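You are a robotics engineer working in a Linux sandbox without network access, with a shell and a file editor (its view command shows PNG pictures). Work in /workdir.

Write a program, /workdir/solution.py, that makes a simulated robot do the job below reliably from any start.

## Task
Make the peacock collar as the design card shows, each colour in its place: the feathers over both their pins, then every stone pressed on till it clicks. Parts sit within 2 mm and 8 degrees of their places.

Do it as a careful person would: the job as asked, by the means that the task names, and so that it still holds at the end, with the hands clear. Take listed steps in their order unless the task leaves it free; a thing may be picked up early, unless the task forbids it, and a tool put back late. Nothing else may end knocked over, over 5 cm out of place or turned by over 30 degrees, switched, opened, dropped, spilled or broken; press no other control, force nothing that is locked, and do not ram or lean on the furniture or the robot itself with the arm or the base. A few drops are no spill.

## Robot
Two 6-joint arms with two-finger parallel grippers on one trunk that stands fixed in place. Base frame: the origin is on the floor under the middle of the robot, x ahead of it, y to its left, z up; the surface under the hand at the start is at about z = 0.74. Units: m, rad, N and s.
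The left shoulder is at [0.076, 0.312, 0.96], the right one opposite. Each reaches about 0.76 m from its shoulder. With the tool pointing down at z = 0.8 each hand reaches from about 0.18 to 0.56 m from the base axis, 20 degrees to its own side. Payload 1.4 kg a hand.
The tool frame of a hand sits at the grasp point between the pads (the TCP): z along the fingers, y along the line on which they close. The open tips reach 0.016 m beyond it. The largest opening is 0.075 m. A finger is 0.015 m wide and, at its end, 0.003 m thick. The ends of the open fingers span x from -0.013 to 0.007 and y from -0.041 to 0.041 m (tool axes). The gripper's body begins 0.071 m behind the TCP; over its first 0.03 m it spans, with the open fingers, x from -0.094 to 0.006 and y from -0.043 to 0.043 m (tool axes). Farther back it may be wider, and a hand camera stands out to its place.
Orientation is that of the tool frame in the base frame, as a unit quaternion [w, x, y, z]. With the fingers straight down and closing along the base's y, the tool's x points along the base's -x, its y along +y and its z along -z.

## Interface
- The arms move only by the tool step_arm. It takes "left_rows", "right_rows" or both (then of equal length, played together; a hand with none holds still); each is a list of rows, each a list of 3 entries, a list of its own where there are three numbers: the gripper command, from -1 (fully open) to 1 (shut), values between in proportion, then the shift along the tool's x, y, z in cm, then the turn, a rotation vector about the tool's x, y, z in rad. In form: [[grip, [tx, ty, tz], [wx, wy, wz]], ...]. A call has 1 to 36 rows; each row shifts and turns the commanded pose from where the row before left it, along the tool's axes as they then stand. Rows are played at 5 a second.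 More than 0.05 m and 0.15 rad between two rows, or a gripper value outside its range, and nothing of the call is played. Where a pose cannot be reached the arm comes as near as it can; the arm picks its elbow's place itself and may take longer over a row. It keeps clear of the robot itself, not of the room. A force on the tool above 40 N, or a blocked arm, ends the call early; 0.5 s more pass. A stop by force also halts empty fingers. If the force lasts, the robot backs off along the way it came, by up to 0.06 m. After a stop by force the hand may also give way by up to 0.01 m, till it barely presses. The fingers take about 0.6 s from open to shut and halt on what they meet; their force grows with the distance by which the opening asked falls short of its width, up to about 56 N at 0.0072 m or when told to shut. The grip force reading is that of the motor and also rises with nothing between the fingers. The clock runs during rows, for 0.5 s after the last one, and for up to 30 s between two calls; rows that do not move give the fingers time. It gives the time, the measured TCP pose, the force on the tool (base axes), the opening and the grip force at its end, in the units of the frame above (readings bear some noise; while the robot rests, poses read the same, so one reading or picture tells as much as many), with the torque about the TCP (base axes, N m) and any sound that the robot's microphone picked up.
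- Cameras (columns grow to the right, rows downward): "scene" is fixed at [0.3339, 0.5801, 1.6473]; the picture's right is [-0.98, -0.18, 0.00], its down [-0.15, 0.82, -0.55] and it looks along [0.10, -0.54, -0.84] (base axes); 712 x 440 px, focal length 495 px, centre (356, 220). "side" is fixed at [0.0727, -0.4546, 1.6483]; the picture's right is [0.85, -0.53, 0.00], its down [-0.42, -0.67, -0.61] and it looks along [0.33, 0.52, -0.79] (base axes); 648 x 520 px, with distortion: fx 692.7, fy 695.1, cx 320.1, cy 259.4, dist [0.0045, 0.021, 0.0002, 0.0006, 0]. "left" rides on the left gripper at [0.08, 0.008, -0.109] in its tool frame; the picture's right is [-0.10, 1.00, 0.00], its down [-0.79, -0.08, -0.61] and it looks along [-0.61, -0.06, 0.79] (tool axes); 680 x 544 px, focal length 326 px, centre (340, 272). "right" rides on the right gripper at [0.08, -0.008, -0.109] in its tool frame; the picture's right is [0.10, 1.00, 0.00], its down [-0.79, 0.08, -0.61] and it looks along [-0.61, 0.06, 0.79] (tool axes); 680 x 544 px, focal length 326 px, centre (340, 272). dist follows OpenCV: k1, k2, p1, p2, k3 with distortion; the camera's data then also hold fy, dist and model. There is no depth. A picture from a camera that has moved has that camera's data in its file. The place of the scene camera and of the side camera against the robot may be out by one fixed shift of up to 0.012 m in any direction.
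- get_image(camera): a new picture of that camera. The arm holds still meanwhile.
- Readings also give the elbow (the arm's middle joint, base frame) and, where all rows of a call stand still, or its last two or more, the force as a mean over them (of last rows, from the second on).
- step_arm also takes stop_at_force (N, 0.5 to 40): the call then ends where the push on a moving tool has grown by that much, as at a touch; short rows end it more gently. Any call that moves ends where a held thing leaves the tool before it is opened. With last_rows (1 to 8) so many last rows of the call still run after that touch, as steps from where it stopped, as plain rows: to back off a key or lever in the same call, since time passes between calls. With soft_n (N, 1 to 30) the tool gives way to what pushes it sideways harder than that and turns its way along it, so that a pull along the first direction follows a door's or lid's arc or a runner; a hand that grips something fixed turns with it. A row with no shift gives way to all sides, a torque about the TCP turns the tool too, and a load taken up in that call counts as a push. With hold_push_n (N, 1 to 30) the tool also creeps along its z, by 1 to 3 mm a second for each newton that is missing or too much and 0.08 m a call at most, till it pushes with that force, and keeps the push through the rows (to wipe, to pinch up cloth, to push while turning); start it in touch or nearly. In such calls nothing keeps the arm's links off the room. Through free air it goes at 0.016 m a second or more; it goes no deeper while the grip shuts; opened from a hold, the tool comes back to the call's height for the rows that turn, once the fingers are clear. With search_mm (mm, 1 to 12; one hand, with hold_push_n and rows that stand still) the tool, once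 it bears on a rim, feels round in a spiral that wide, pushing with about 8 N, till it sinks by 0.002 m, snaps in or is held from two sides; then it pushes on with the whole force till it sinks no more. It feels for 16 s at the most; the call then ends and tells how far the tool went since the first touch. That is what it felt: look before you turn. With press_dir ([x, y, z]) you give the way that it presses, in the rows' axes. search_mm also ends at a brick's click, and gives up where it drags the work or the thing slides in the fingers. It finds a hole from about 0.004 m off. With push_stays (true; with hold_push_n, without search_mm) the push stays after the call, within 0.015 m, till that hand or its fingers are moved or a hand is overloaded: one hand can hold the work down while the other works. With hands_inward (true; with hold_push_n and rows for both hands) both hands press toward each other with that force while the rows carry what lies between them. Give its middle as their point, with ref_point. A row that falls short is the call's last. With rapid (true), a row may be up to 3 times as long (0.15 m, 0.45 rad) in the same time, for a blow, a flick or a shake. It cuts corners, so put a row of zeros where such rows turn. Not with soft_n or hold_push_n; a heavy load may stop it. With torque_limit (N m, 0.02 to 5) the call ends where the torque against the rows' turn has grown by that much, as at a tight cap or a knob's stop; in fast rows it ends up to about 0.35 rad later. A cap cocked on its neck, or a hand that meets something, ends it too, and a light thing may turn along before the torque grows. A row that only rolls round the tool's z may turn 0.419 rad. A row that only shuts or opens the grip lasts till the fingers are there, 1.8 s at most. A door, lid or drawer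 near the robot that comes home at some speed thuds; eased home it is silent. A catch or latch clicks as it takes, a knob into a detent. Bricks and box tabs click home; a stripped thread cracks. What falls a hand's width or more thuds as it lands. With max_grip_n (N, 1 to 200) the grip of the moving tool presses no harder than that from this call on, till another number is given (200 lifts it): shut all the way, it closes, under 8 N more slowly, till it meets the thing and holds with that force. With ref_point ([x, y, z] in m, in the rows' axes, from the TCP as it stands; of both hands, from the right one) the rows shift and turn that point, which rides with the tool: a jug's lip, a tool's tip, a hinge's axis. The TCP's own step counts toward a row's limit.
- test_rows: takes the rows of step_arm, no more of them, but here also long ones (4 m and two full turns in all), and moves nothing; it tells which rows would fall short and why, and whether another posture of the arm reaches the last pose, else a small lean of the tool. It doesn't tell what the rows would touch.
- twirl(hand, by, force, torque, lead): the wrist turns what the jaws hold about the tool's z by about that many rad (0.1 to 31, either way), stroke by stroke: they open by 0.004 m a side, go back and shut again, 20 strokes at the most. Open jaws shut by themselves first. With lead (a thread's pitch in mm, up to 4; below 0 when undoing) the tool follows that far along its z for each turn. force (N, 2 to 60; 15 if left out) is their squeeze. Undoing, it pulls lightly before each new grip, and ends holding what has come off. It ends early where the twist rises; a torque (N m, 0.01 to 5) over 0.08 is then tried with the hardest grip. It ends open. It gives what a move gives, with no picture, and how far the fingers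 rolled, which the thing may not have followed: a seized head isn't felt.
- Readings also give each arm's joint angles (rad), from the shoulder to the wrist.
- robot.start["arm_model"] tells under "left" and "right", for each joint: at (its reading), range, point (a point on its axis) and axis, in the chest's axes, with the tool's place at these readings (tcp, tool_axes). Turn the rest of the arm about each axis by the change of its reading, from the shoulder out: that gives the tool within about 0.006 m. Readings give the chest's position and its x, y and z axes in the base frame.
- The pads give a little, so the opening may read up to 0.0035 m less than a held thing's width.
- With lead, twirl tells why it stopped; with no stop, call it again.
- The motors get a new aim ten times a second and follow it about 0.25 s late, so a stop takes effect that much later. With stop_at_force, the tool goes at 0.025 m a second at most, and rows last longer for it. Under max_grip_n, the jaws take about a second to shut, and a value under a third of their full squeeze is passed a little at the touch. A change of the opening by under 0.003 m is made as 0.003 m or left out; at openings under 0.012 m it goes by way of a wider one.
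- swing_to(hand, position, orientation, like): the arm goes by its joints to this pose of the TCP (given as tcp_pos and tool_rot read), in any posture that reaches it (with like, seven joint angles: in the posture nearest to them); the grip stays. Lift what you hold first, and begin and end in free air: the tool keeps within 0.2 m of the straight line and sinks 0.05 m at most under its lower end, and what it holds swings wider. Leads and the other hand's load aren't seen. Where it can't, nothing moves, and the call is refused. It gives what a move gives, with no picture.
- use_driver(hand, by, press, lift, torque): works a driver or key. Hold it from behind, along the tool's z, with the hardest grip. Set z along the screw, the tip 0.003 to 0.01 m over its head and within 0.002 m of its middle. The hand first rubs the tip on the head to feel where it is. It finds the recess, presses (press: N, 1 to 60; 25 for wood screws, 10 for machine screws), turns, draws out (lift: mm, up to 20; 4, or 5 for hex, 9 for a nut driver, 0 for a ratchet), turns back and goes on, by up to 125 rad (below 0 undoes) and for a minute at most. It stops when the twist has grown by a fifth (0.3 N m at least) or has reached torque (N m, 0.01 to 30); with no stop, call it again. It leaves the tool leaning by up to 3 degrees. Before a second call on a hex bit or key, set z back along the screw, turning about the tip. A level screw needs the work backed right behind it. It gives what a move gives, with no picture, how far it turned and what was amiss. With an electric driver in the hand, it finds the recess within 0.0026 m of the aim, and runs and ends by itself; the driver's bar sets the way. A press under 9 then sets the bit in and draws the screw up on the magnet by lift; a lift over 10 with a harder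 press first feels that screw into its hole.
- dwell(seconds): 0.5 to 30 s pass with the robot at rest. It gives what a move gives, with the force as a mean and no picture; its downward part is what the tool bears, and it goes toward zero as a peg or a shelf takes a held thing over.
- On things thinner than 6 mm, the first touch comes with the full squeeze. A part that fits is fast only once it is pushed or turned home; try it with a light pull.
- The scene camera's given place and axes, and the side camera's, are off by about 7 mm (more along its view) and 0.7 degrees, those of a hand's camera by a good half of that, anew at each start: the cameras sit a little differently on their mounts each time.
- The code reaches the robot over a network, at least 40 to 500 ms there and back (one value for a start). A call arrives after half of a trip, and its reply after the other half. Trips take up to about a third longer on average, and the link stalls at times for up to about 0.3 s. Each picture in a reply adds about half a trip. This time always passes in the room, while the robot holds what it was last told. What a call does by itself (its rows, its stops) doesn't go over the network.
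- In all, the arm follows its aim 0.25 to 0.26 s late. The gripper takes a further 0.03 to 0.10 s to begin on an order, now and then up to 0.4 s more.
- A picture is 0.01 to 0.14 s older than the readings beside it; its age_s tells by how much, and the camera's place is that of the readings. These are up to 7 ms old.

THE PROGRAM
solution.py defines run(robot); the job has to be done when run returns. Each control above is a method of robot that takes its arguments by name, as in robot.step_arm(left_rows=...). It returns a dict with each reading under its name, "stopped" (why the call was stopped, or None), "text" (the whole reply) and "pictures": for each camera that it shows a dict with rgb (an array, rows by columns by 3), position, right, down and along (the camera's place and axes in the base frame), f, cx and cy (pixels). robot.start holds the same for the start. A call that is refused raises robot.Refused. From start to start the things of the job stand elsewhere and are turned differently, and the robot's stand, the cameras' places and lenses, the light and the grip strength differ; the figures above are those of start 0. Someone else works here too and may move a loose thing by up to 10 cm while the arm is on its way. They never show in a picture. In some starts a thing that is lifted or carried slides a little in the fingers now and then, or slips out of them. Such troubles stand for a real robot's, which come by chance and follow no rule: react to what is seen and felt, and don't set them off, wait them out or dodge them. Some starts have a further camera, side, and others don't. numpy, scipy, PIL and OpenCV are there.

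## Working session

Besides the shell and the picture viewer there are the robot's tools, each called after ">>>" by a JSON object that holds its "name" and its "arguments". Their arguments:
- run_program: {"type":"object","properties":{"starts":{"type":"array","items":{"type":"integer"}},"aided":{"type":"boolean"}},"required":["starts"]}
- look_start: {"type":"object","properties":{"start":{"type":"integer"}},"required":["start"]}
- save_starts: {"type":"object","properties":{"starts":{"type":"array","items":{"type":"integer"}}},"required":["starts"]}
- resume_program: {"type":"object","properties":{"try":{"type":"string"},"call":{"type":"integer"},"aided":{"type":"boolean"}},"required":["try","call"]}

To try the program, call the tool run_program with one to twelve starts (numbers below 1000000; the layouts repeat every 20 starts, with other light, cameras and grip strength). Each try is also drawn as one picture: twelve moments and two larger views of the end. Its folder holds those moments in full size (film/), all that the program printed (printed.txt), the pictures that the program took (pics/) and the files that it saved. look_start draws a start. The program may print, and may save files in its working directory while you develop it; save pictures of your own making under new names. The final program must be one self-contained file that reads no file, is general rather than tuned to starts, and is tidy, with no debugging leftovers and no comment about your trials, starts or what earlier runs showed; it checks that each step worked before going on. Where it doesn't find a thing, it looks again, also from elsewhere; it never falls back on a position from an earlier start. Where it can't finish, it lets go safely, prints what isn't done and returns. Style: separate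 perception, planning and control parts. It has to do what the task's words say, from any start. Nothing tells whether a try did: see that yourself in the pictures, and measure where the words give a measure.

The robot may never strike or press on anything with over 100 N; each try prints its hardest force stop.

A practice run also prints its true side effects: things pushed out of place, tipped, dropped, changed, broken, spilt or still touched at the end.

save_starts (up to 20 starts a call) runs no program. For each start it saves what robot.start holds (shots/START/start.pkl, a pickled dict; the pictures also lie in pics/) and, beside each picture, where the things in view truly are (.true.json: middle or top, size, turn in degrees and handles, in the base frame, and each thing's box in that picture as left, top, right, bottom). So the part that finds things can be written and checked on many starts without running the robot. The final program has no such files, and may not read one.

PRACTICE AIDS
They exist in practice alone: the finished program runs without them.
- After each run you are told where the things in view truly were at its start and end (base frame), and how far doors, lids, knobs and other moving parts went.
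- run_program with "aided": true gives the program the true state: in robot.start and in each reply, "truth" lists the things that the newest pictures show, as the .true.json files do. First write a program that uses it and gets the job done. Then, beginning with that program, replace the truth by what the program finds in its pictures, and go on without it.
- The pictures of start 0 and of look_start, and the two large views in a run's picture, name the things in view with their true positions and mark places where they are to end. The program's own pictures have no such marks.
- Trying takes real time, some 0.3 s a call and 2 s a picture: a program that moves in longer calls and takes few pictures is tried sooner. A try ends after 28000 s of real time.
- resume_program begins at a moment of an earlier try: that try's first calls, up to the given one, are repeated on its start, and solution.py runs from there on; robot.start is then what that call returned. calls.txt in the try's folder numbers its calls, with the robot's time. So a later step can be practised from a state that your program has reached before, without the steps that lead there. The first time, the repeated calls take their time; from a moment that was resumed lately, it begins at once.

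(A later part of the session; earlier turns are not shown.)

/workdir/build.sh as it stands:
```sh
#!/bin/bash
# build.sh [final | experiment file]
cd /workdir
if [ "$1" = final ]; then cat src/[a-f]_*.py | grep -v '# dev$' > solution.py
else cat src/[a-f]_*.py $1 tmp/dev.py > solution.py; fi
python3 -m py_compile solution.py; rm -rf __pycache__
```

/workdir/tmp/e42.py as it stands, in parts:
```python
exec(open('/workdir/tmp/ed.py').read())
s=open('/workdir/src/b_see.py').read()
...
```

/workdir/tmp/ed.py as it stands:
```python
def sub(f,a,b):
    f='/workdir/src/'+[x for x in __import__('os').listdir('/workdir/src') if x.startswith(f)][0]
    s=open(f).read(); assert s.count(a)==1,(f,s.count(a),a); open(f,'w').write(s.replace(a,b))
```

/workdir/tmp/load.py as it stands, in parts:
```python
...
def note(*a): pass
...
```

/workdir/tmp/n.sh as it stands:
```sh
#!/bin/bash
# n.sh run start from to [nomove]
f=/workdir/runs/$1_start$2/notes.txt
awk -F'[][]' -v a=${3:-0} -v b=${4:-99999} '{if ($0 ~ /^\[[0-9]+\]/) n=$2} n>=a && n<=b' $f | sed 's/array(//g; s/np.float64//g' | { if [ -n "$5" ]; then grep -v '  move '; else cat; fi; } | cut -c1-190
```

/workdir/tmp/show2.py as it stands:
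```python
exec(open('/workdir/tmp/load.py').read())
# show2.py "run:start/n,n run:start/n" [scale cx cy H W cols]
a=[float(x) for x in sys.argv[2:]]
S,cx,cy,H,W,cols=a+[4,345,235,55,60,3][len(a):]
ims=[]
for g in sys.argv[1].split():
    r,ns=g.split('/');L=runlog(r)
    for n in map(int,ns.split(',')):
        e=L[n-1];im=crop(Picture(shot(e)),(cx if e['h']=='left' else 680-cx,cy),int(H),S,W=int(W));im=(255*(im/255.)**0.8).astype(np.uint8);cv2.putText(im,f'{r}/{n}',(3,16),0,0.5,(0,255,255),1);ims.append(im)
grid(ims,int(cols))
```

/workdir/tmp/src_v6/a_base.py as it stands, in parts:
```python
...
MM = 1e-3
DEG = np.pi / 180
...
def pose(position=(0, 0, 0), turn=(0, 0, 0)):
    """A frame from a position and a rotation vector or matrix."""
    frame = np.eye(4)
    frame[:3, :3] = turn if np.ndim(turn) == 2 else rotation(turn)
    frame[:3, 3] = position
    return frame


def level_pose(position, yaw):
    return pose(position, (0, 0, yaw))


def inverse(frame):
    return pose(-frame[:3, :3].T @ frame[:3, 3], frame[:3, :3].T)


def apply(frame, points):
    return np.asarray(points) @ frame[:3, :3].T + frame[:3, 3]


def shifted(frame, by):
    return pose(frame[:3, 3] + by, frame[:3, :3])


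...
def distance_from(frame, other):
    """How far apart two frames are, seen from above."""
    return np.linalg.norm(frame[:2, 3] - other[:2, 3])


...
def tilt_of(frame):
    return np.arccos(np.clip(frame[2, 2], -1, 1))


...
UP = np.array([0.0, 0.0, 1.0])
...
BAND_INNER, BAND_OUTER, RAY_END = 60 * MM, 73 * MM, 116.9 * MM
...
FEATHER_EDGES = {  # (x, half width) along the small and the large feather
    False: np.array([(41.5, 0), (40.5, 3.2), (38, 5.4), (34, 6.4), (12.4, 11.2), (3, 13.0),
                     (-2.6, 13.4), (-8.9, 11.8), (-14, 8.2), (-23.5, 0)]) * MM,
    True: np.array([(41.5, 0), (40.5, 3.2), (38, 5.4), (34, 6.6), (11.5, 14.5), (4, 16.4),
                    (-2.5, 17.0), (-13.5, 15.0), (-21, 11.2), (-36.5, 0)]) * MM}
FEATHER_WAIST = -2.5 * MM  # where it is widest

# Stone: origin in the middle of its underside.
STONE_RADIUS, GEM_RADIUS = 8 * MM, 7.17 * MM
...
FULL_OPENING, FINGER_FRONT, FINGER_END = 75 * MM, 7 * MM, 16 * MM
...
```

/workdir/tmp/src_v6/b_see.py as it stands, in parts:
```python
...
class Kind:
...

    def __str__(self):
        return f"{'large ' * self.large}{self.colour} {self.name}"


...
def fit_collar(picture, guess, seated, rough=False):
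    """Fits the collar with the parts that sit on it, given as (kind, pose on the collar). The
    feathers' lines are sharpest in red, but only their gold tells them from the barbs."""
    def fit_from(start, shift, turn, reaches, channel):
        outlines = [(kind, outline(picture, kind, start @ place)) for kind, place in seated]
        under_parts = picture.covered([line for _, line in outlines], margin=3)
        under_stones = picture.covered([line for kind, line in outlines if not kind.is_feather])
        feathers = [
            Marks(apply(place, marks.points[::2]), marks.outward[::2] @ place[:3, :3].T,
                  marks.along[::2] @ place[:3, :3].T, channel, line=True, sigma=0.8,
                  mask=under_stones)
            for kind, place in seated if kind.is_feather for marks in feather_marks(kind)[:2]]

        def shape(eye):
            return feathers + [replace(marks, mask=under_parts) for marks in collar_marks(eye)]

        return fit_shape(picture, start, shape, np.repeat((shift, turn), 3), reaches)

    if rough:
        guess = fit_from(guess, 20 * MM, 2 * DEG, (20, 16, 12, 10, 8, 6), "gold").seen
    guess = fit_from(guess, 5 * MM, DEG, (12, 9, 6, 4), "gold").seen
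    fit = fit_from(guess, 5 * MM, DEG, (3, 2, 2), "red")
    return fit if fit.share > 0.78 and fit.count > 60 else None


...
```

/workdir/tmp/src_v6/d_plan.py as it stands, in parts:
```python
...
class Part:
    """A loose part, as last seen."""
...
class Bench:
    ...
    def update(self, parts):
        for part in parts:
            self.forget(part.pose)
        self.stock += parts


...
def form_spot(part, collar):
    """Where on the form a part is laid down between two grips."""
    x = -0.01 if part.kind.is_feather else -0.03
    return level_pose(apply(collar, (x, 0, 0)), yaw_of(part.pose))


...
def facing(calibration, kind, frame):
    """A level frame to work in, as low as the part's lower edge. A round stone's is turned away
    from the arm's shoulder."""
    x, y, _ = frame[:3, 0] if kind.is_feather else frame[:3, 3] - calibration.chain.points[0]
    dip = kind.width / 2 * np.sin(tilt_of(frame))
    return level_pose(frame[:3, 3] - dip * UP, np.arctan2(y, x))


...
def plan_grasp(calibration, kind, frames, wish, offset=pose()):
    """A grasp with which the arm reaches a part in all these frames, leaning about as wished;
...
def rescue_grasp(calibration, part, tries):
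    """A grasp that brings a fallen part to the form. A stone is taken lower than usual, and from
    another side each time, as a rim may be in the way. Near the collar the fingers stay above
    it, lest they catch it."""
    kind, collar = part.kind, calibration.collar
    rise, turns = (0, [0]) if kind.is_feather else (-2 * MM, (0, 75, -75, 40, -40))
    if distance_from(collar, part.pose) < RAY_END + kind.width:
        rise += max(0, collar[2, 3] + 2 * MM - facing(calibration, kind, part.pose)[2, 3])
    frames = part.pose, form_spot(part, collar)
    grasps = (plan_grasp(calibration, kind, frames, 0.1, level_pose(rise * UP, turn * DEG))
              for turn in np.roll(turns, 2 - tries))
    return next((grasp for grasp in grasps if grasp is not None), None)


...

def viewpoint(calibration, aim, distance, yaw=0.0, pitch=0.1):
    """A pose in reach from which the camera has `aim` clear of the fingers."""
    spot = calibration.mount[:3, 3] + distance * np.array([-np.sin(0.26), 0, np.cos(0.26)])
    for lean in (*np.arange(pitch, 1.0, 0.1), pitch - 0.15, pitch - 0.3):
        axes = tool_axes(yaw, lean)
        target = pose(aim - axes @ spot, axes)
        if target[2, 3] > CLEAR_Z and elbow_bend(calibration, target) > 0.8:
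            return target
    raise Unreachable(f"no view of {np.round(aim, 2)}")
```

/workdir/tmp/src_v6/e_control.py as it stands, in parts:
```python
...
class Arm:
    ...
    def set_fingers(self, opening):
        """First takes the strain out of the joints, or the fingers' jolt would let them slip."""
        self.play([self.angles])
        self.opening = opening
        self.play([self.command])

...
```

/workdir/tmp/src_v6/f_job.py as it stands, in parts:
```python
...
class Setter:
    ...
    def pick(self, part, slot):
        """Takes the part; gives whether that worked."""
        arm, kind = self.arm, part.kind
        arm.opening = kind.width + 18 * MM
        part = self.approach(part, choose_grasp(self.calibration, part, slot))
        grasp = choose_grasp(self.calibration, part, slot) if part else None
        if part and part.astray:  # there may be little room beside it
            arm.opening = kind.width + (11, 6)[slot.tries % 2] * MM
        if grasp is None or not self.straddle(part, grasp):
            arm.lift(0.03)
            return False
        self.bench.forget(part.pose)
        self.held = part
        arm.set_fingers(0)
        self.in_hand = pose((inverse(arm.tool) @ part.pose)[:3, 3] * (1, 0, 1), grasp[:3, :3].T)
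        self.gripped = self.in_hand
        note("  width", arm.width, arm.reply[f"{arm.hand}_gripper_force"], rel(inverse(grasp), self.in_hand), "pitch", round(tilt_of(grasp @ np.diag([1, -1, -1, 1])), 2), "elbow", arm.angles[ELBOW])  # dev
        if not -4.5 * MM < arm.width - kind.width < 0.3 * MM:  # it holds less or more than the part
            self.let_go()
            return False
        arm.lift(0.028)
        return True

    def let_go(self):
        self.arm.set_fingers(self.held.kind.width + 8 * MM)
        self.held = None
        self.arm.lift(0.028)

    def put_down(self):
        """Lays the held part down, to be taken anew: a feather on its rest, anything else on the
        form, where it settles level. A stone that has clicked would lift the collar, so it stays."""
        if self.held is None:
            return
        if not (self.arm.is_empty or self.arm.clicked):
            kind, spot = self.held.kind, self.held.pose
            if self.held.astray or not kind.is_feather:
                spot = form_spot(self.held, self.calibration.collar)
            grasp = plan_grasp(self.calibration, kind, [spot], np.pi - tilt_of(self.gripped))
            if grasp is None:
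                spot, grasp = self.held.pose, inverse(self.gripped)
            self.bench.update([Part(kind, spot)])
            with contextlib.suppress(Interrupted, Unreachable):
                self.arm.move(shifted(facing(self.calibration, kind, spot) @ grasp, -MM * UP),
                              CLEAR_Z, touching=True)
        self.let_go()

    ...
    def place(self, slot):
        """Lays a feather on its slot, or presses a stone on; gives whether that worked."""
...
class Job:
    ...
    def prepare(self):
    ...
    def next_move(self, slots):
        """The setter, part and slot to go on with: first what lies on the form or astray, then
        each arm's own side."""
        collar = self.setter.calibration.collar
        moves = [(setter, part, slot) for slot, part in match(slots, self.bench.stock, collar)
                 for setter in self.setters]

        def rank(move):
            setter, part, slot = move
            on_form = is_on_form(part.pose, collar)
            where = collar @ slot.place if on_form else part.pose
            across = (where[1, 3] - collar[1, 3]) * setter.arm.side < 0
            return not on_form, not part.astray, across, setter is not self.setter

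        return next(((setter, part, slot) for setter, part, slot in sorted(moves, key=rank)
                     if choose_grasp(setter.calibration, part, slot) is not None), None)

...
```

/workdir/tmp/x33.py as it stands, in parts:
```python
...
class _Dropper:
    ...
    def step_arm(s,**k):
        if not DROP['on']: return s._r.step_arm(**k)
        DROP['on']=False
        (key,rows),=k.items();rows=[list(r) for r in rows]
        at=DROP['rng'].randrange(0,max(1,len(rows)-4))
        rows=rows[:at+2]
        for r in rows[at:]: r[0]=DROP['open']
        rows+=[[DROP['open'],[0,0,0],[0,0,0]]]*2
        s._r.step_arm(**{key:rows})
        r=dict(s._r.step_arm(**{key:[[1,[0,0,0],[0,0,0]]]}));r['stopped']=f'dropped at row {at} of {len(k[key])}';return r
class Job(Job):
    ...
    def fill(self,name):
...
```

```bash
cd /workdir && python3 tmp/show2.py "027:48127/39,41,43,47,53,57" 0.8 340 272 272 340 3; cat tmp/load.py; tmp/n.sh 027 48127 61 85 x | grep -v "^\[[0-9]*\]     " | head -40
```

```text
import sys,glob,pickle,os;sys.path.insert(0,'/workdir/tmp')
for _f in sorted(glob.glob('/workdir/src/[a-e]_*.py')): exec(compile(open(_f).read(),_f,'exec'))
from plot import panel,grid
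np.set_printoptions(suppress=True,linewidth=200,precision=2)
def crop(pic,c,H,S,pts=(),W=None):
    W=W or H;u=np.round(c).astype(int)
    im=cv2.getRectSubPix(np.clip(pic.rgb[:,:,::-1],0,255).astype(np.uint8),(2*W+1,2*H+1),(float(u[0]),float(u[1])))
    im=cv2.resize(im,None,fx=S,fy=S,interpolation=cv2.INTER_CUBIC if S>1 else cv2.INTER_AREA)
    for P,col in pts:
        for p in P: cv2.circle(im,tuple(int(v) for v in np.clip(((p-u+[W,H]+.5)*S-.5).round(),-999,9999)),1,col,-1)
    return im
import json
def note(*a): pass
def runlog(run):
    """log entries with pictures attached and the latest readings"""
    d=glob.glob(f'/workdir/runs/{run}_*' if ':' not in run else '/workdir/runs/'+run.replace(':','_start'))[0];L=pickle.load(open(d+'/log.pkl','rb'))
    fs=sorted([f for f in glob.glob(d+'/pics/*.png') if not os.path.basename(f).startswith('000_')],key=lambda f:int(os.path.basename(f).split('_')[0]));k=0;last=None
    for i,e in enumerate(L):
        e['n']=i+1
        if e['name']=='get_image':
            e['h']=e['args']['camera'];e['file']=fs[k] if k<len(fs) else None;k+=1;e['last']=last
        elif 'left_tcp_pos' in e['r']: last=e['r']
    return L
def shot(e): return dict(e['pic'][e['h']],rgb=cv2.imread(e['file'])[:,:,::-1])
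def rel(a,b):
    d=difference(inverse(a)@b,np.eye(4));return np.r_[d[:3]/MM,d[3:]/DEG]
def database(*names):
    for name in names:
        L=runlog(name)
        for d in pickle.load(open(f'/workdir/tmp/db/{name}.pkl','rb')):
            d['run']=name;d['e']=L[d['n']-1];d['id']=f"{name}/{d['n']}";yield d
def picture_of(d):
    p=Picture(shot(d['e']));p.camera=d['camera'];p.hidden=p.covered(gripper_outlines(p,d['mount'],d['width']));return p
ALL='011:3 012:0 012:1 012:2 012:4 012:5 016:21'.split()
def label(im,t): cv2.putText(im,t,(3,14),0,0.45,(0,255,255),1);return im
def bright(im): return (255*(im/255.)**0.6).astype(np.uint8)
_G={}
def gains_of(run,hand):
    if (run,hand) not in _G:
        s=[]
        for d in database(run):
            c=[c for c in d['collars'] if c['seen'] is not None]
            if d['hand']==hand and c and len(s)<3:
                p=Picture(shot(d['e']));s.append(p.board_colour(c[0]['seen']))
        s=np.sum(s,0);g=np.array([1.07,1,0.95])/s;_G[run,hand]=g/g.mean()
    return _G[run,hand]
def picture_of(d):
    p=Picture(shot(d['e']),d['gains'] if 'gains' in d else gains_of(d['run'],d['hand']));p.camera=d['camera'];p.hidden=p.covered(gripper_outlines(p,d['mount'],d['width']));return p
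R18=['018:%d'%s for s in range(26,38)]
[61]    -> False
[61] == left purple feather on ray 1 try 2 from [470.4 406.7 754.5]
[65]   before grip 1.0 92 [-0.1 -0.9 -0.1] [-0.  -0.4 -0.3  0.   0.1 -0.1] F 1.1
[67]   width 0.0256 53.0 [-0.5  0.  -0.4  0.   0.   0. ] pitch 0.25 elbow 1.677
[70]   held (1.0, 92, [ 1.5,  0. ,  0.7,  0.4, -0.1,  0.9])) (1.0, 92, [1.3, 0.1, 1. , 0.4, 0.1, 0.9]))
[70]   collar 0.94 107 [ 0.1 -0.3  0.7 -0.3 -0.1  0.4]
[72]   held (0.98, 90, [ 0.1,  0. , -0. , -0.1, -0.5, -0.1])) (0.98, 90, [ 0.1,  0. , -0. , -0.1, -0.5, -0.1]))
[72]   collar 0.95 75 [ 0.8 -0.7  1.3 -0.4 -0.3  0.2]
[72]   PART-SLOT [ 0.5  0.1  0.  -0.1 -0.1 -0.3] lead [0. 0.]
[75]    -> True
[75] == left green feather on ray 2 try 1 from [472.8 354.2 753.9]
[79]   before grip 1.0 92 [-0.2 -0.1  0.2] [ 0.  -0.1  0.2 -0.1 -0.   0.1] F 1.5
[81]   width 0.0256 53.1 [-0.5  0.   0.1  0.   0.   0. ] pitch 0.1 elbow 1.504
[84]   held (1.0, 92, [ 0.2,  0. , -0.2, -0.1,  0.4,  0.1])) (1.0, 92, [ 0.3,  0. , -0.3, -0.1,  0.4,  0.1]))
[84]   collar 0.98 123 [-0.2 -0.9  0.7 -0.1  0.1  0.1]
```

View /workdir/tmp/a.png

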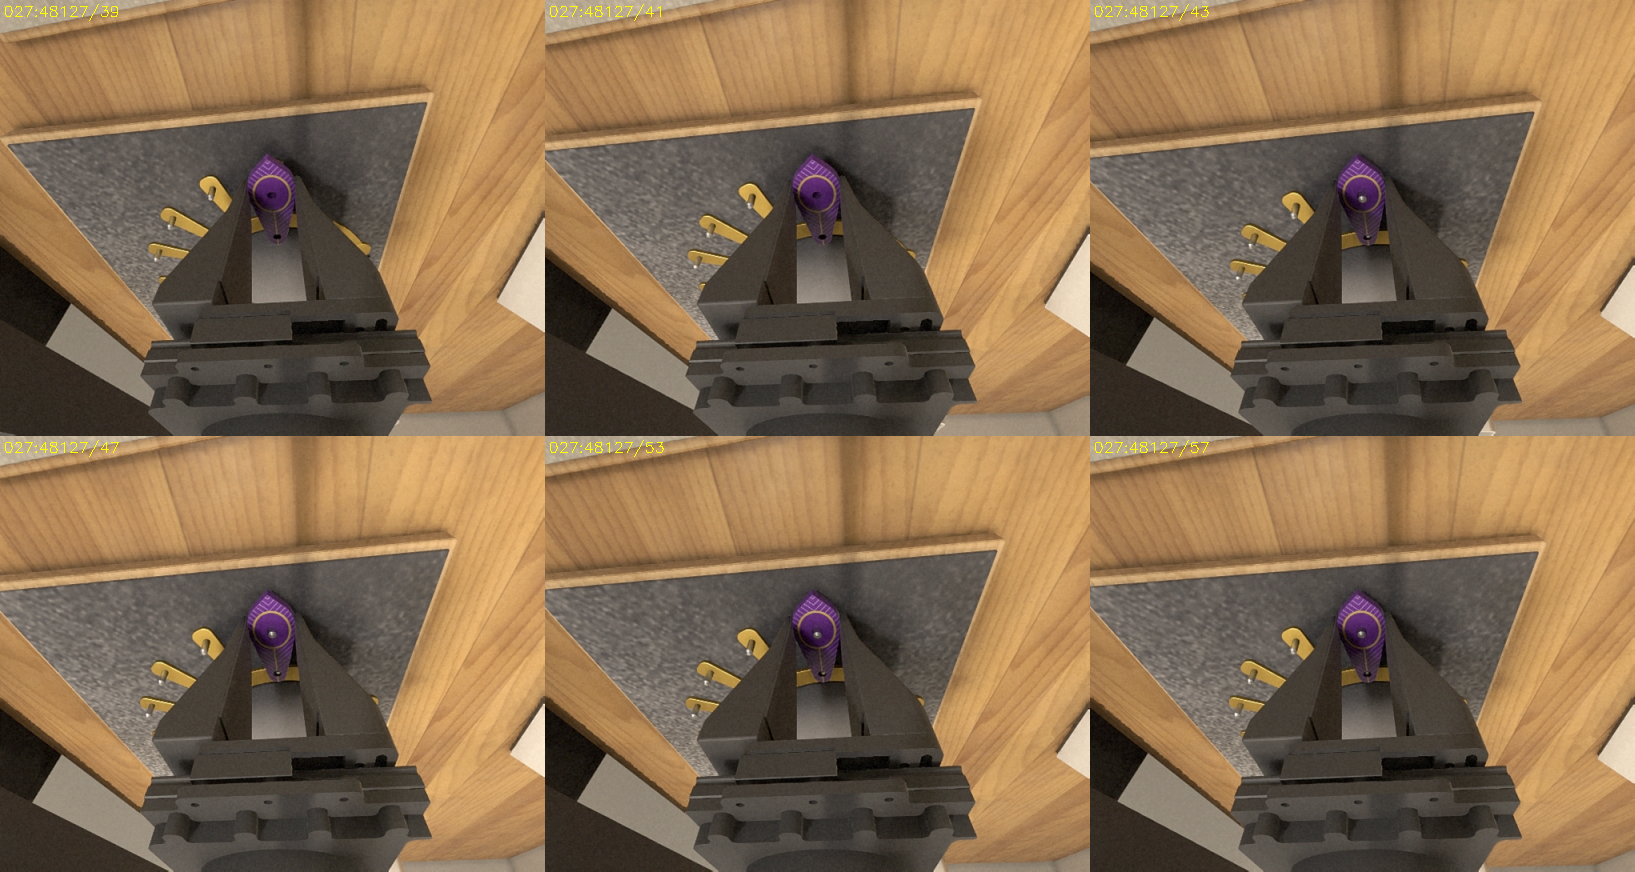

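```bash
cd /workdir && tmp/n.sh 026 64 30 75 x | grep -v "stone 1.0\|stone 0\.\|feather 1.0 .*\] $" | head -50; echo; tmp/n.sh 027 90008 48 75 x | grep -v "stone 1.0\|stone 0\.\|feather 1.0 .*\] $" | head -24
```

```text
[32]   before grip 1.0 92 [-0.5  0.7  0.8] [ 1.2 -0.4  0.5 -0.1 -0.2  0.1] F 0.6
[34]   width 0.0257 57.0 [ 0.5  0.  -0.8  0.   0.   0. ] pitch 0.1 elbow 1.628
[36] STOP stopped in row 3 (left hand): the held thing left the tool; the commanded pose is now the measured one time_s: 67.6
left_tcp_pos: [0.4459, 0.2083, 0.8093]
left_too bow: [0.065, -0.3051, 1.2239]
left joints allow a turn about the tool's z of: [2.094, -2.094]
chest position: [0.0001, -0.0001, 0.96]
chest axes: [[1.0, 0.0, 0.0], [0.0, 1.0, 0.0], [0.0, 0.0, 1.0]]
stopped in row 3 (left hand): the held thing left the tool; the commanded pose is now the measured one
[38] INTERRUPTED stopped in row 3 (left hand): the held thing left the tool; the commanded pose is now the measured one
[44]   no collar
[44]     purple feather 1.0 92 [453.5 249.7 751.  -17.4   1.9  12.4] ASTRAY
[44]    -> False
[44] == left purple feather on ray 1 try 2 from [453.5 249.7 751. ]
[46]     purple feather 1.0 92 [453.9 249.1 750.8 -17.5   1.8  12.4] ASTRAY
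[48]   before grip 1.0 92 [0.9 0.1 7.4] [-0.5  0.3 -0.5  0.2  0.1 -0.1] F 4.7
[50]   before grip 1.0 92 [1.  0.  7.5] [-0.3  1.  -0.4  0.4  0.  -0.2] F 5.1
[51]    -> False
[51] == left purple feather on ray 1 try 3 from [453.4 249.9 750.2]
[53]     purple feather 1.0 92 [453.2 249.7 750.7 -16.7   2.   12.2] ASTRAY
[55]   before grip 1.0 92 [-0.9  0.4  7.6] [ 0.1  0.7 -0.5  0.1 -0.2 -0.1] F 5.0
[57]   before grip 1.0 92 [ 0.8 -0.5  7.5] [ 0.1  0.8 -0.5  0.2  0.  -0.7] F 5.8
[58]    -> False
[58] == left purple feather on ray 1 try 4 from [453.1 250.3 749.9]
[60]     purple feather 1.0 92 [453.5 252.1 750.7 -15.5   2.   10.6] ASTRAY
[62]   before grip 1.0 92 [ 1.  -0.   7.5] [-0.7  1.  -0.9  0.1  0.1 -0.5] F 4.7
[64]   before grip 1.0 92 [ 0.7 -2.7  7.8] [-0.1  4.6 -4.1 15.4 -3.  -3.2] F 5.7
[65]    -> False
[65] == left purple feather on ray 1 try 5 from [452.5 255.3 745.6]
[67]     purple feather 1.0 92 [452.9 255.8 746.9  -0.    0.1   7.4] ASTRAY
[67]     teal feather 0.98 52 [443.5 289.7 755.3  -1.2   1.1  -3.8] 
[69]   before grip 1.0 92 [0.4 1.2 7.6] [ 0.4 -0.8 -0.2  0.1 -0.1 -0.1] F 5.1
[71]   before grip 1.0 92 [ 2.5 -0.1  7.5] [-0.6 -0.1 -0.9  0.1  0.2  0. ] F 7.5
[72]    -> False
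[72] == left purple feather on ray 1 try 6 from [452.3 255.6 746. ]
[74]     purple feather 1.0 92 [452.7 255.3 746.6  -0.    0.1   7.3] ASTRAY

[48]   width 0.0255 53.7 [-0.7  0.  -0.1  0.   0.   0. ] pitch 0.1 elbow 1.482
[49] STOP stopped in row 4 (left hand): the held thing left the tool; the commanded pose is now the measured one time_s: 92.5
left_tcp_pos: [0.4466, 0.1443, 0.7967]
left_too : [0.0639, -0.3041, 1.2239]
left joints allow a turn about the tool's z of: [2.269, -1.745]
chest position: [-0.0001, 0.0001, 0.9599]
chest axes: [[1.0, 0.0, 0.0], [0.0, 1.0, 0.0], [0.0, 0.0, 1.0]]
stopped in row 4 (left hand): the held thing left the tool; the commanded pose is now the measured one
[51] INTERRUPTED stopped in row 4 (left hand): the held thing left the tool; the commanded pose is now the measured one
[57]   collar 1.0 67 [-0.7 -0.8 -3.3  0.2  0.7  0. ]
[57]    -> False
[57] == left green feather on ray 2 try 2 from [450.9 148.5 753.5]
[61]   before grip 1.0 92 [-0.4  1.4 -1. ] [ 0.4 -0.4  0.2  0.  -0.1  0.1] F 1.1
[63]   width 0.0255 54.1 [0.7 0.  1.  0.  0.  0. ] pitch 0.25 elbow 1.703
[66]   held (1.0, 90, [-0. , -0.2,  0. ,  0.3, -0. , -1.4])) (1.0, 90, [-0.1, -0.2,  0.1,  0.3, -0. , -1.4]))
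[66]   collar 0.97 140 [ 0.9 -1.3  1.4 -0.2  0.2 -0. ]
[68]   held (1.0, 90, [-0.1,  0. ,  0.1, -0. , -0. , -0. ])) (1.0, 90, [-0.1,  0. ,  0.2, -0. , -0. , -0. ]))
[68]   collar 0.96 157 [-1.9 -1.5 -0.7 -0.   0.3 -0.3]
[68]   PART-SLOT [ 0.2  2.4 11.3  0.3 -0.5  0.3] lead [0. 0.]
[70]   held (1.0, 90, [ 0.1, -0. , -0.1, -0. , -0. , -0. ])) (1.0, 90, [ 0.1, -0. , -0.1, -0. , -0.1, -0. ]))
[70]   collar 0.96 151 [-1.4 -1.6 -0.3 -0.   0.3 -0.3]
[70]   PART-SLOT [ 0.2  0.5 10.2  0.1 -0.4  0.4] lead [-0.1 -1.2]
[72]   held (0.99, 89, [-0. ,  0. ,  0.1, -0. , -0.1,  0. ])) (0.99, 89, [-0. ,  0. ,  0.1, -0. , -0.1,  0. ]))
[72]   collar 0.95 126 [-0.7 -0.8  0.3 -0.  -0.  -0.1]
```

```bash
cd /workdir && python3 tmp/show2.py "026:64/44,46,48,55,64,69" 1.6 340 240 120 170 3
```

```text
(no output)
```

View /workdir/tmp/a.png

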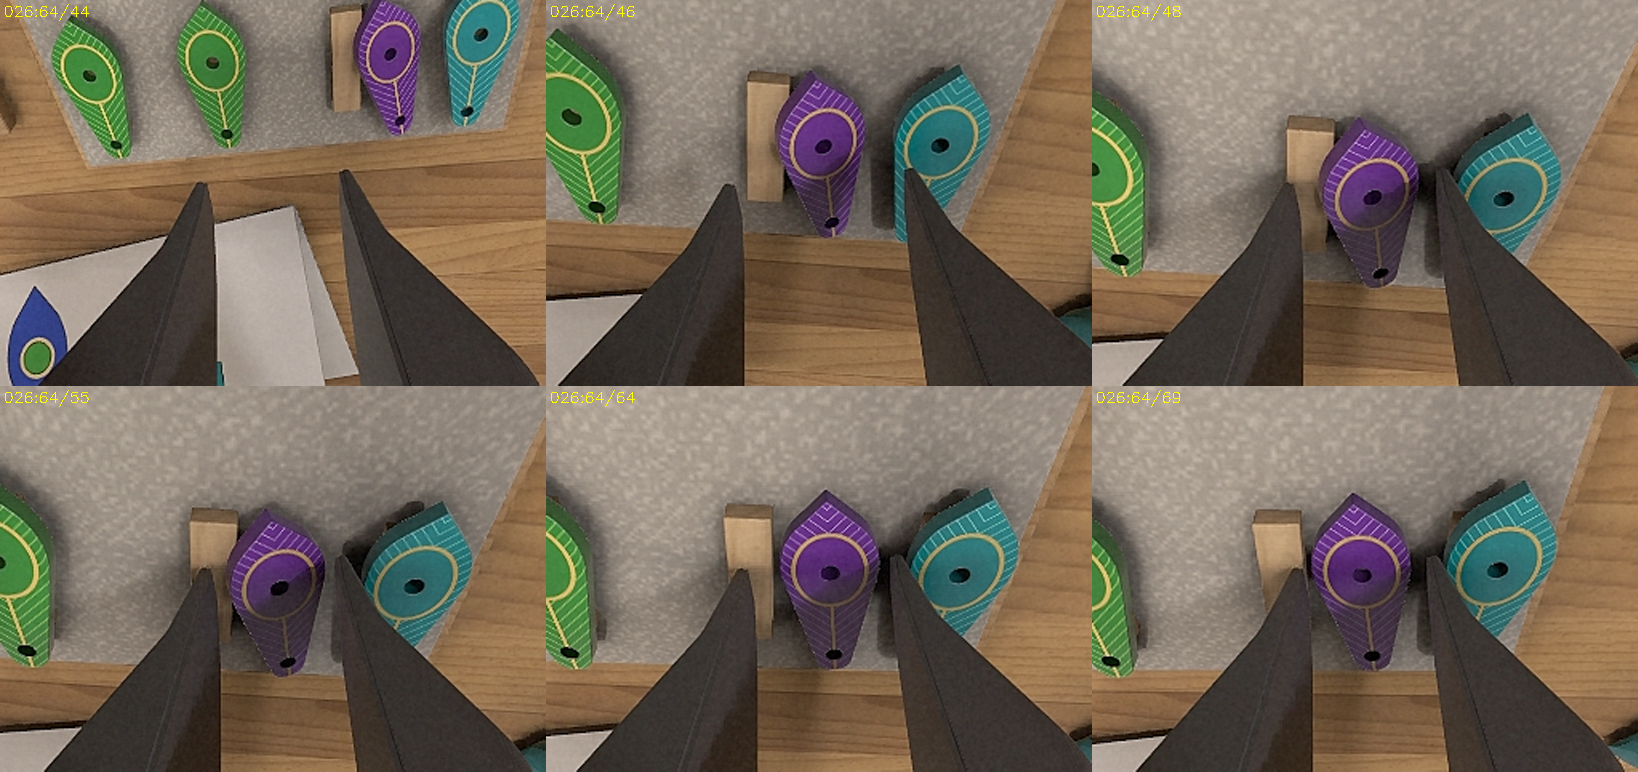

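```bash
cd /workdir && cat > tmp/e50.py <<'EOF'
exec(open('/workdir/tmp/ed.py').read())
sub('a','''FEATHER_WAIST = -2.5 * MM  # where it is widest
''','''FEATHER_WAIST, FEATHER_NECK = -2.5 * MM, 30 * MM  # where it is widest, and where it is narrow
''')
sub('b','''    def __str__(self):
        return f"{'large ' * self.large}''','''    def width_beyond(self, x):
        """Its greatest width from this place on toward a feather's narrow end."""
        if not self.is_feather:
            return self.width
        return 2 * np.interp(max(x, FEATHER_WAIST), *FEATHER_EDGES[self.large][::-1].T)

    def __str__(self):
        return f"{'large ' * self.large}''')
sub('b','fit.share > 0.78 and fit.count > 60','fit.share > 0.78 and fit.count > 45')
sub('d','''    """A level frame to work in, as low as the part's lower edge. A round stone's is turned away
    from the arm's shoulder."""
    x, y, _ = frame[:3, 0] if kind.is_feather else frame[:3, 3] - calibration.chain.points[0]
    dip = kind.width / 2 * np.sin(tilt_of(frame))
    return level_pose(frame[:3, 3] - dip * UP, np.arctan2(y, x))
''','''    """The frame to work in. A round stone's is level, as low as its lower edge, and turned away
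    from the arm's shoulder."""
    if kind.is_feather:
        return frame
    x, y, _ = frame[:3, 3] - calibration.chain.points[0]
    return level_pose(frame[:3, 3] - STONE_RADIUS * np.sin(tilt_of(frame)) * UP, np.arctan2(y, x))


def grip_width(kind, grasp):
    return kind.width_beyond(apply(grasp, (FINGER_FRONT, 0, FINGER_END))[0])
''')
sub('d','''    """A grasp that brings a fallen part to the form. A stone is taken lower than usual, and from
    another side each time, as a rim may be in the way. Near the collar the fingers stay above
    it, lest they catch it."""
    kind, collar = part.kind, calibration.collar
    rise, turns = (0, [0]) if kind.is_feather else (-2 * MM, (0, 75, -75, 40, -40))
    if distance_from(collar, part.pose) < RAY_END + kind.width:
        rise += max(0, collar[2, 3] + 2 * MM - facing(calibration, kind, part.pose)[2, 3])
    frames = part.pose, form_spot(part, collar)
    grasps = (plan_grasp(calibration, kind, frames, 0.1, level_pose(rise * UP, turn * DEG))
              for turn in np.roll(turns, 2 - tries))
    return next((grasp for grasp in grasps if grasp is not None), None)
''','''    """A grasp that brings a fallen part to the form. As a rim or a rest may be in the way, it is
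    another one each time: a feather by its waist or its neck, a stone from various sides. Near
    the collar the fingers stay above it, lest they catch it."""
    kind, collar = part.kind, calibration.collar
    if kind.is_feather:
        offsets = [pose((x - FEATHER_WAIST, 0, MM)) for x in (FEATHER_WAIST, FEATHER_NECK)]
    else:
        offsets = [level_pose(-2 * MM * UP, turn * DEG) for turn in (0, 75, -75, 40, -40)]
    rise = 0
    if distance_from(collar, part.pose) < RAY_END + kind.width:
        rise = max(0, collar[2, 3] + 2 * MM - facing(calibration, kind, part.pose)[2, 3])
    frames = part.pose, form_spot(part, collar)
    grasps = (plan_grasp(calibration, kind, frames, 0.1, shifted(offset, rise * UP))
              for offset in np.roll(offsets, 2 - tries, axis=0))
    return next((grasp for grasp in grasps if grasp is not None), None)
''')
sub('f','''        if part and part.astray:  # there may be little room beside it
            arm.opening = kind.width + (11, 6)[slot.tries % 2] * MM
        if grasp is None or''','''        if grasp is not None and part.astray:  # there may be little room beside it
            arm.opening = grip_width(kind, grasp) + (10, 6, 6)[(slot.tries - 2) % 3] * MM
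        if grasp is None or''')
sub('f','''        if not -4.5 * MM < arm.width - kind.width < 0.3 * MM:  # it holds less or more than the part
''','''        excess = arm.width - grip_width(kind, inverse(self.gripped))
        note("  excess", excess * 1e3)  # dev
        if not -4.5 * MM < excess < 0.3 * MM:  # it holds less or more than the part
''')
sub('f','self.arm.set_fingers(self.held.kind.width + 8 * MM)','self.arm.set_fingers(grip_width(self.held.kind, inverse(self.gripped)) + 8 * MM)')
sub('f','''            kind, spot = self.held.kind, self.held.pose
            if self.held.astray or not kind.is_feather:
                spot = form_spot(self.held, self.calibration.collar)
            grasp = plan_grasp(self.calibration, kind, [spot], np.pi - tilt_of(self.gripped))
            if grasp is None:
                spot, grasp = self.held.pose, inverse(self.gripped)
            self.bench.update([Part(kind, spot)])
''','''            kind = self.held.kind
            spot, grasp = plan_release(self.calibration, self.held, inverse(self.gripped))
            self.bench.update([Part(kind, spot)])
''')
sub('f','''        """Lays the held part down, to be taken anew: a feather on its rest, anything else on the
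        form, where it settles level. A stone that has clicked would lift the collar, so it stays."""
''','''        """Lays the held part down, to be taken anew. A stone that has clicked would lift the
        collar, so it stays."""
''')
sub('d','''def viewpoint(''','''def plan_release(calibration, part, grasp):
    """Where to lay a held part down, and the tool against it there. A feather from a rest goes
    back; anything else goes to the form, where it settles level."""
    spot = form_spot(part, calibration.collar)
    if part.kind.is_feather:
        return spot if part.astray else part.pose, grasp
    release = plan_grasp(calibration, part.kind, [spot], np.pi - tilt_of(grasp))
    return (part.pose, grasp) if release is None else (spot, release)


def viewpoint(''')
sub('f','''        """The setter, part and slot to go on with: first what lies on the form or astray, then
        each arm's own side."""''','''        """The setter, part and slot to go on with: first what lies on the form or astray, then
        each arm's own side, from the middle outward."""''')
sub('f','''            return not on_form, not part.astray, across, setter is not self.setter
''','''            return (not on_form, not part.astray, across, setter is not self.setter,
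                    abs(slot.place[1, 3]))
''')
EOF
python3 tmp/e50.py && cat > tmp/x34.py <<'EOF'
exec_src=None
EOF
sed -e "s/'p':0.4/'p':0.8/" -e "s/at=DROP\['rng'\].randrange(0,max(1,len(rows)-4))/at=DROP['rng'].randrange(0,max(1,min(9,len(rows)-4)))/" tmp/x33.py > tmp/x34.py && cat >> tmp/x34.py <<'EOF'
def _assemble(self):
    self.prepare(); self.fill('feather')
Job.assemble=_assemble
EOF
./build.sh tmp/x34.py && cat tmp/t55.py
```

```text
exec(open('/workdir/tmp/load.py').read())
import re
# the picture right after each drop (gripper view)
ims=[]
for run in sys.argv[1:]:
    L=runlog(run);t=open('/workdir/runs/'+run.replace(':','_start')+'/notes.txt').read()
    for m in re.finditer(r'\[(\d+)\] INTERRUPTED dropped',t):
        n=int(m[1]);pics=[e for e in L[n:] if e['name']=='get_image'][:2]
        e=pics[1];im=crop(Picture(shot(e)),(340,170),170,0.55,W=280);ims.append(label(im,f"{run[4:]}/{e['n']}"))
grid(ims,6)
```

>>> {"name": "run_program", "arguments": {"starts": [64,1,2,9,10,11]}}

```text
start 64: the program ran to its end; ended at 606 s after 441 calls; force stops 0; side effects: none; picture: runs/028_start64/film.png
truly, at the start (base frame, m): large feather drop middle [0.323, -0.281, 0.758], turned 177.0 degrees; feather drop middle [0.467, 0.18, 0.758], turned -179.0 degrees; feather drop middle [0.462, -0.384, 0.758], turned 177.0 degrees; feather drop middle [0.465, 0.285, 0.758], turned -179.0 degrees; feather drop middle [0.467, -0.279, 0.758], turned 177.0 degrees; feather drop middle [0.468, 0.129, 0.758], turned -179.0 degrees; feather drop middle [0.459, -0.435, 0.758], turned 177.0 degrees; feather drop middle [0.466, 0.234, 0.758], turned -179.0 degrees; feather drop middle [0.464, -0.33, 0.758], turned 177.0 degrees; snap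 stone middle [0.371, 0.181, 0.76], turned 91.0 degrees; snap stone middle [0.317, 0.129, 0.76], turned 91.0 degrees; snap stone middle [0.366, -0.378, 0.76], turned 87.0 degrees; snap stone middle [0.315, 0.224, 0.76], turned 91.0 degrees; snap stone middle [0.308, -0.425, 0.76], turned 87.0 degrees; snap stone middle [0.372, 0.131, 0.76], turned 91.0 degrees; snap stone middle [0.313, -0.33, 0.76], turned 87.0 degrees
truly, at the end (base frame, m): large feather drop middle [0.293, -0.066, 0.762], turned -180.0 degrees; feather drop middle [0.361, 0.026, 0.762], turned 112.0 degrees; feather drop middle [0.309, -0.106, 0.762], turned -156.0 degrees; feather drop middle [0.33, 0.006, 0.762], turned 134.0 degrees; feather drop middle [0.33, -0.136, 0.762], turned -134.0 degrees; feather drop middle [0.43, 0.092, 0.747], turned 169.0 degrees; feather drop middle [0.362, -0.157, 0.762], turned -112.0 degrees; feather drop middle [0.398, 0.033, 0.762], turned 91.0 degrees; feather drop middle [0.467, -0.34, 0.759], turned 176.0 degrees; snap stone middle [0.371, 0.181, 0.76], turned 91.0 degrees; snap stone middle [0.317, 0.129, 0.76], turned 91.0 degrees; snap stone middle [0.366, -0.377, 0.76], turned 87.0 degrees; snap stone middle [0.315, 0.224, 0.76], turned 91.0 degrees; snap stone middle [0.308, -0.425, 0.76], turned 87.0 degrees; snap stone middle [0.372, 0.131, 0.76], turned 91.0 degrees; snap stone middle [0.313, -0.33, 0.76], turned 87.0 degrees
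GIVEUP the green feather on ray 4 does not go on
GIVEUP no purple feather is to be found within reach
Not done: orange stone on ray 1, blue stone on ray 2, orange stone on ray 3, green stone on ray 5, blue stone on ray 6, orange stone on ray 7, blue stone on ray 8, teal stone on the band's left stud, teal stone on the band's right stud

start 1: the program ran to its end; ended at 627 s after 407 calls; force stops 0; side effects: none; picture: runs/028_start1/film.png
truly, at the start (base frame, m): large feather drop middle [0.386, -0.218, 0.758], turned -178.0 degrees; feather drop middle [0.52, 0.237, 0.758], turned -180.0 degrees; feather drop middle [0.532, -0.311, 0.758], turned -178.0 degrees; feather drop middle [0.52, 0.342, 0.758], turned -180.0 degrees; feather drop middle [0.529, -0.206, 0.758], turned -178.0 degrees; feather drop middle [0.52, 0.186, 0.758], turned -180.0 degrees; feather drop middle [0.534, -0.362, 0.758], turned -178.0 degrees; feather drop middle [0.52, 0.291, 0.758], turned -180.0 degrees; feather drop middle [0.531, -0.257, 0.758], turned -178.0 degrees; snap stone middle [0.423, 0.239, 0.76], turned 90.0 degrees; snap stone middle [0.368, 0.189, 0.76], turned 90.0 degrees; snap stone middle [0.436, -0.312, 0.76], turned 92.0 degrees; snap stone middle [0.368, 0.284, 0.76], turned 90.0 degrees; snap stone middle [0.382, -0.363, 0.76], turned 92.0 degrees; snap stone middle [0.423, 0.189, 0.76], turned 90.0 degrees; snap stone middle [0.38, -0.268, 0.76], turned 92.0 degrees
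truly, at the end (base frame, m): large feather drop middle [0.392, -0.015, 0.762], turned -180.0 degrees; feather drop middle [0.486, 0.146, 0.743], turned 180.0 degrees; feather drop middle [0.408, -0.055, 0.762], turned -156.0 degrees; feather drop middle [0.429, 0.056, 0.762], turned 134.0 degrees; feather drop middle [0.429, -0.086, 0.762], turned -134.0 degrees; feather drop middle [0.407, 0.025, 0.762], turned 156.0 degrees; feather drop middle [0.46, -0.107, 0.762], turned -114.0 degrees; feather drop middle [0.497, 0.084, 0.762], turned 89.0 degrees; feather drop middle [0.497, -0.114, 0.762], turned -92.0 degrees; snap stone middle [0.423, 0.239, 0.76], turned 90.0 degrees; snap stone middle [0.368, 0.189, 0.76], turned 90.0 degrees; snap stone middle [0.436, -0.312, 0.76], turned 92.0 degrees; snap stone middle [0.368, 0.284, 0.76], turned 90.0 degrees; snap stone middle [0.382, -0.363, 0.76], turned 92.0 degrees; snap stone middle [0.423, 0.189, 0.76], turned 90.0 degrees; snap stone middle [0.38, -0.268, 0.76], turned 92.0 degrees
GIVEUP no green feather is to be found within reach
Not done: orange stone on ray 1, orange stone on ray 3, blue stone on ray 4, green stone on ray 5, blue stone on ray 6, orange stone on ray 7, blue stone on ray 8, orange stone on ray 9, teal stone on the band's left stud, teal stone on the band's right stud

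start 2: the program ran to its end; ended at 514 s after 338 calls; force stops 0; side effects: none; picture: runs/028_start2/film.png
truly, at the start (base frame, m): large feather drop middle [0.398, -0.227, 0.758], turned -179.0 degrees; feather drop middle [0.556, 0.261, 0.758], turned -177.0 degrees; feather drop middle [0.543, -0.321, 0.758], turned -179.0 degrees; feather drop middle [0.55, 0.366, 0.758], turned -177.0 degrees; feather drop middle [0.541, -0.216, 0.758], turned -179.0 degrees; feather drop middle [0.558, 0.211, 0.758], turned -177.0 degrees; feather drop middle [0.544, -0.372, 0.758], turned -179.0 degrees; feather drop middle [0.553, 0.315, 0.758], turned -177.0 degrees; feather drop middle [0.542, -0.267, 0.758], turned -179.0 degrees; snap stone middle [0.459, 0.259, 0.76], turned 93.0 degrees; snap stone middle [0.407, 0.206, 0.76], turned 93.0 degrees; snap stone middle [0.446, -0.321, 0.76], turned 91.0 degrees; snap stone middle [0.402, 0.301, 0.76], turned 93.0 degrees; snap stone middle [0.392, -0.372, 0.76], turned 91.0 degrees; snap stone middle [0.462, 0.209, 0.76], turned 93.0 degrees; snap stone middle [0.391, -0.277, 0.76], turned 91.0 degrees
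truly, at the end (base frame, m): large feather drop middle [0.394, -0.015, 0.762], turned 180.0 degrees; feather drop middle [0.462, 0.076, 0.762], turned 111.0 degrees; feather drop middle [0.408, -0.055, 0.762], turned -157.0 degrees; feather drop middle [0.431, 0.056, 0.762], turned 134.0 degrees; feather drop middle [0.532, -0.174, 0.743], turned 179.0 degrees; feather drop middle [0.553, 0.171, 0.748], turned -50.0 degrees; feather drop middle [0.461, -0.106, 0.762], turned -113.0 degrees; feather drop middle [0.549, 0.28, 0.751], turned 172.0 degrees; feather drop middle [0.498, -0.114, 0.762], turned -92.0 degrees; snap stone middle [0.459, 0.259, 0.76], turned 93.0 degrees; snap stone middle [0.407, 0.206, 0.76], turned 93.0 degrees; snap stone middle [0.446, -0.321, 0.76], turned 91.0 degrees; snap stone middle [0.402, 0.301, 0.76], turned 93.0 degrees; snap stone middle [0.392, -0.372, 0.76], turned 91.0 degrees; snap stone middle [0.462, 0.209, 0.76], turned 93.0 degrees; snap stone middle [0.391, -0.277, 0.76], turned 91.0 degrees
GIVEUP the purple feather on ray 1 does not go on
GIVEUP no green feather is to be found within reach
Not done: blue stone on ray 2, orange stone on ray 3, green stone on ray 5, blue stone on ray 6, blue stone on ray 8, orange stone on ray 9, teal stone on the band's left stud, teal stone on the band's right stud

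start 9: the program ran to its end; ended at 634 s after 384 calls; force stops 0; side effects: none; picture: runs/028_start9/film.png
truly, at the start (base frame, m): large feather drop middle [0.335, -0.285, 0.758], turned -179.0 degrees; feather drop middle [0.514, 0.184, 0.758], turned -177.0 degrees; feather drop middle [0.481, -0.379, 0.758], turned -179.0 degrees; feather drop middle [0.51, 0.289, 0.758], turned -177.0 degrees; feather drop middle [0.479, -0.274, 0.758], turned -179.0 degrees; feather drop middle [0.517, 0.133, 0.758], turned -177.0 degrees; feather drop middle [0.482, -0.43, 0.758], turned -179.0 degrees; feather drop middle [0.512, 0.238, 0.758], turned -177.0 degrees; feather drop middle [0.48, -0.325, 0.758], turned -179.0 degrees; snap stone middle [0.418, 0.182, 0.76], turned 93.0 degrees; snap stone middle [0.365, 0.129, 0.76], turned 93.0 degrees; snap stone middle [0.385, -0.379, 0.76], turned 91.0 degrees; snap stone middle [0.361, 0.224, 0.76], turned 93.0 degrees; snap stone middle [0.331, -0.43, 0.76], turned 91.0 degrees; snap stone middle [0.42, 0.132, 0.76], turned 93.0 degrees; snap stone middle [0.329, -0.335, 0.76], turned 91.0 degrees
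truly, at the end (base frame, m): large feather drop middle [0.333, -0.26, 0.751], turned -179.0 degrees; feather drop middle [0.412, 0.027, 0.762], turned 111.0 degrees; feather drop middle [0.357, -0.104, 0.762], turned -157.0 degrees; feather drop middle [0.381, 0.007, 0.762], turned 133.0 degrees; feather drop middle [0.446, -0.23, 0.743], turned 178.0 degrees; feather drop middle [0.429, 0.066, 0.759], turned 162.0 degrees; feather drop middle [0.359, -0.024, 0.762], turned 155.0 degrees; feather drop middle [0.497, 0.207, 0.751], turned 163.0 degrees; feather drop middle [0.447, -0.164, 0.762], turned -92.0 degrees; snap stone middle [0.418, 0.182, 0.76], turned 93.0 degrees; snap stone middle [0.365, 0.129, 0.76], turned 93.0 degrees; snap stone middle [0.385, -0.379, 0.76], turned 91.0 degrees; snap stone middle [0.361, 0.224, 0.76], turned 93.0 degrees; snap stone middle [0.331, -0.43, 0.76], turned 91.0 degrees; snap stone middle [0.42, 0.132, 0.76], turned 93.0 degrees; snap stone middle [0.329, -0.335, 0.76], turned 91.0 degrees
GIVEUP the large blue feather on ray 5 does not go on
GIVEUP no purple feather is to be found within reach
Not done: blue stone on ray 2, orange stone on ray 3, blue stone on ray 4, blue stone on ray 6, orange stone on ray 9, teal stone on the band's left stud, teal stone on the band's right stud

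start 10: the program ran to its end; ended at 627 s after 382 calls; force stops 0; side effects: none; picture: runs/028_start10/film.png
truly, at the start (base frame, m): large feather drop middle [0.316, -0.222, 0.758], turned 175.0 degrees; feather drop middle [0.441, 0.238, 0.758], turned 175.0 degrees; feather drop middle [0.45, -0.332, 0.758], turned 175.0 degrees; feather drop middle [0.451, 0.343, 0.758], turned 175.0 degrees; feather drop middle [0.459, -0.227, 0.758], turned 175.0 degrees; feather drop middle [0.436, 0.187, 0.758], turned 175.0 degrees; feather drop middle [0.445, -0.382, 0.758], turned 175.0 degrees; feather drop middle [0.446, 0.292, 0.758], turned 175.0 degrees; feather drop middle [0.455, -0.278, 0.758], turned 175.0 degrees; snap stone middle [0.345, 0.249, 0.76], turned 85.0 degrees; snap stone middle [0.286, 0.205, 0.76], turned 85.0 degrees; snap stone middle [0.354, -0.321, 0.76], turned 85.0 degrees; snap stone middle [0.295, 0.299, 0.76], turned 85.0 degrees; snap stone middle [0.295, -0.365, 0.76], turned 85.0 degrees; snap stone middle [0.341, 0.2, 0.76], turned 85.0 degrees; snap stone middle [0.303, -0.271, 0.76], turned 85.0 degrees
truly, at the end (base frame, m): large feather drop middle [0.312, -0.185, 0.75], turned -146.0 degrees; feather drop middle [0.362, 0.076, 0.762], turned 112.0 degrees; feather drop middle [0.309, -0.056, 0.762], turned -156.0 degrees; feather drop middle [0.331, 0.055, 0.762], turned 134.0 degrees; feather drop middle [0.437, -0.181, 0.743], turned 171.0 degrees; feather drop middle [0.309, 0.024, 0.762], turned 156.0 degrees; feather drop middle [0.422, -0.207, 0.751], turned 47.0 degrees; feather drop middle [0.399, 0.083, 0.762], turned 90.0 degrees; feather drop middle [0.399, -0.114, 0.762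], turned -91.0 degrees; snap stone middle [0.345, 0.249, 0.76], turned 85.0 degrees; snap stone middle [0.286, 0.205, 0.76], turned 85.0 degrees; snap stone middle [0.354, -0.321, 0.76], turned 85.0 degrees; snap stone middle [0.295, 0.299, 0.76], turned 85.0 degrees; snap stone middle [0.295, -0.365, 0.76], turned 85.0 degrees; snap stone middle [0.341, 0.2, 0.76], turned 85.0 degrees; snap stone middle [0.303, -0.271, 0.76], turned 85.0 degrees
GIVEUP no large blue feather is to be found within reach
Not done: orange stone on ray 1, blue stone on ray 2, orange stone on ray 3, blue stone on ray 4, blue stone on ray 6, orange stone on ray 9, teal stone on the band's left stud, teal stone on the band's right stud

start 11: the program ran to its end; ended at 651 s after 412 calls; force stops 0; side effects: none; picture: runs/028_start11/film.png
truly, at the start (base frame, m): large feather drop middle [0.376, -0.222, 0.758], turned 177.0 degrees; feather drop middle [0.492, 0.233, 0.758], turned -178.0 degrees; feather drop middle [0.515, -0.326, 0.758], turned 177.0 degrees; feather drop middle [0.489, 0.338, 0.758], turned -178.0 degrees; feather drop middle [0.52, -0.221, 0.758], turned 177.0 degrees; feather drop middle [0.494, 0.182, 0.758], turned -178.0 degrees; feather drop middle [0.513, -0.376, 0.758], turned 177.0 degrees; feather drop middle [0.49, 0.287, 0.758], turned -178.0 degrees; feather drop middle [0.517, -0.272, 0.758], turned 177.0 degrees; snap stone middle [0.396, 0.233, 0.76], turned 92.0 degrees; snap stone middle [0.342, 0.181, 0.76], turned 92.0 degrees; snap stone middle [0.419, -0.319, 0.76], turned 87.0 degrees; snap stone middle [0.339, 0.276, 0.76], turned 92.0 degrees; snap stone middle [0.361, -0.366, 0.76], turned 87.0 degrees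; snap stone middle [0.397, 0.183, 0.76], turned 92.0 degrees; snap stone middle [0.366, -0.271, 0.76], turned 87.0 degrees
truly, at the end (base frame, m): large feather drop middle [0.343, -0.016, 0.762], turned 180.0 degrees; feather drop middle [0.358, 0.024, 0.762], turned 156.0 degrees; feather drop middle [0.358, -0.057, 0.762], turned -156.0 degrees; feather drop middle [0.38, 0.055, 0.762], turned 134.0 degrees; feather drop middle [0.458, -0.179, 0.743], turned 166.0 degrees; feather drop middle [0.449, 0.145, 0.747], turned 167.0 degrees; feather drop middle [0.411, -0.108, 0.762], turned -113.0 degrees; feather drop middle [0.448, 0.083, 0.762], turned 90.0 degrees; feather drop middle [0.449, -0.115, 0.762], turned -92.0 degrees; snap stone middle [0.396, 0.233, 0.76], turned 92.0 degrees; snap stone middle [0.342, 0.181, 0.76], turned 92.0 degrees; snap stone middle [0.419, -0.319, 0.76], turned 87.0 degrees; snap stone middle [0.339, 0.276, 0.76], turned 92.0 degrees; snap stone middle [0.362, -0.366, 0.76], turned 87.0 degrees; snap stone middle [0.397, 0.183, 0.76], turned 92.0 degrees; snap stone middle [0.366, -0.271, 0.76], turned 87.0 degrees
GIVEUP the teal feather on ray 7 does not go on
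GIVEUP no green feather is to be found within reach
Not done: orange stone on ray 1, orange stone on ray 3, blue stone on ray 4, green stone on ray 5, blue stone on ray 6, blue stone on ray 8, orange stone on ray 9, teal stone on the band's left stud, teal stone on the band's right stud
```

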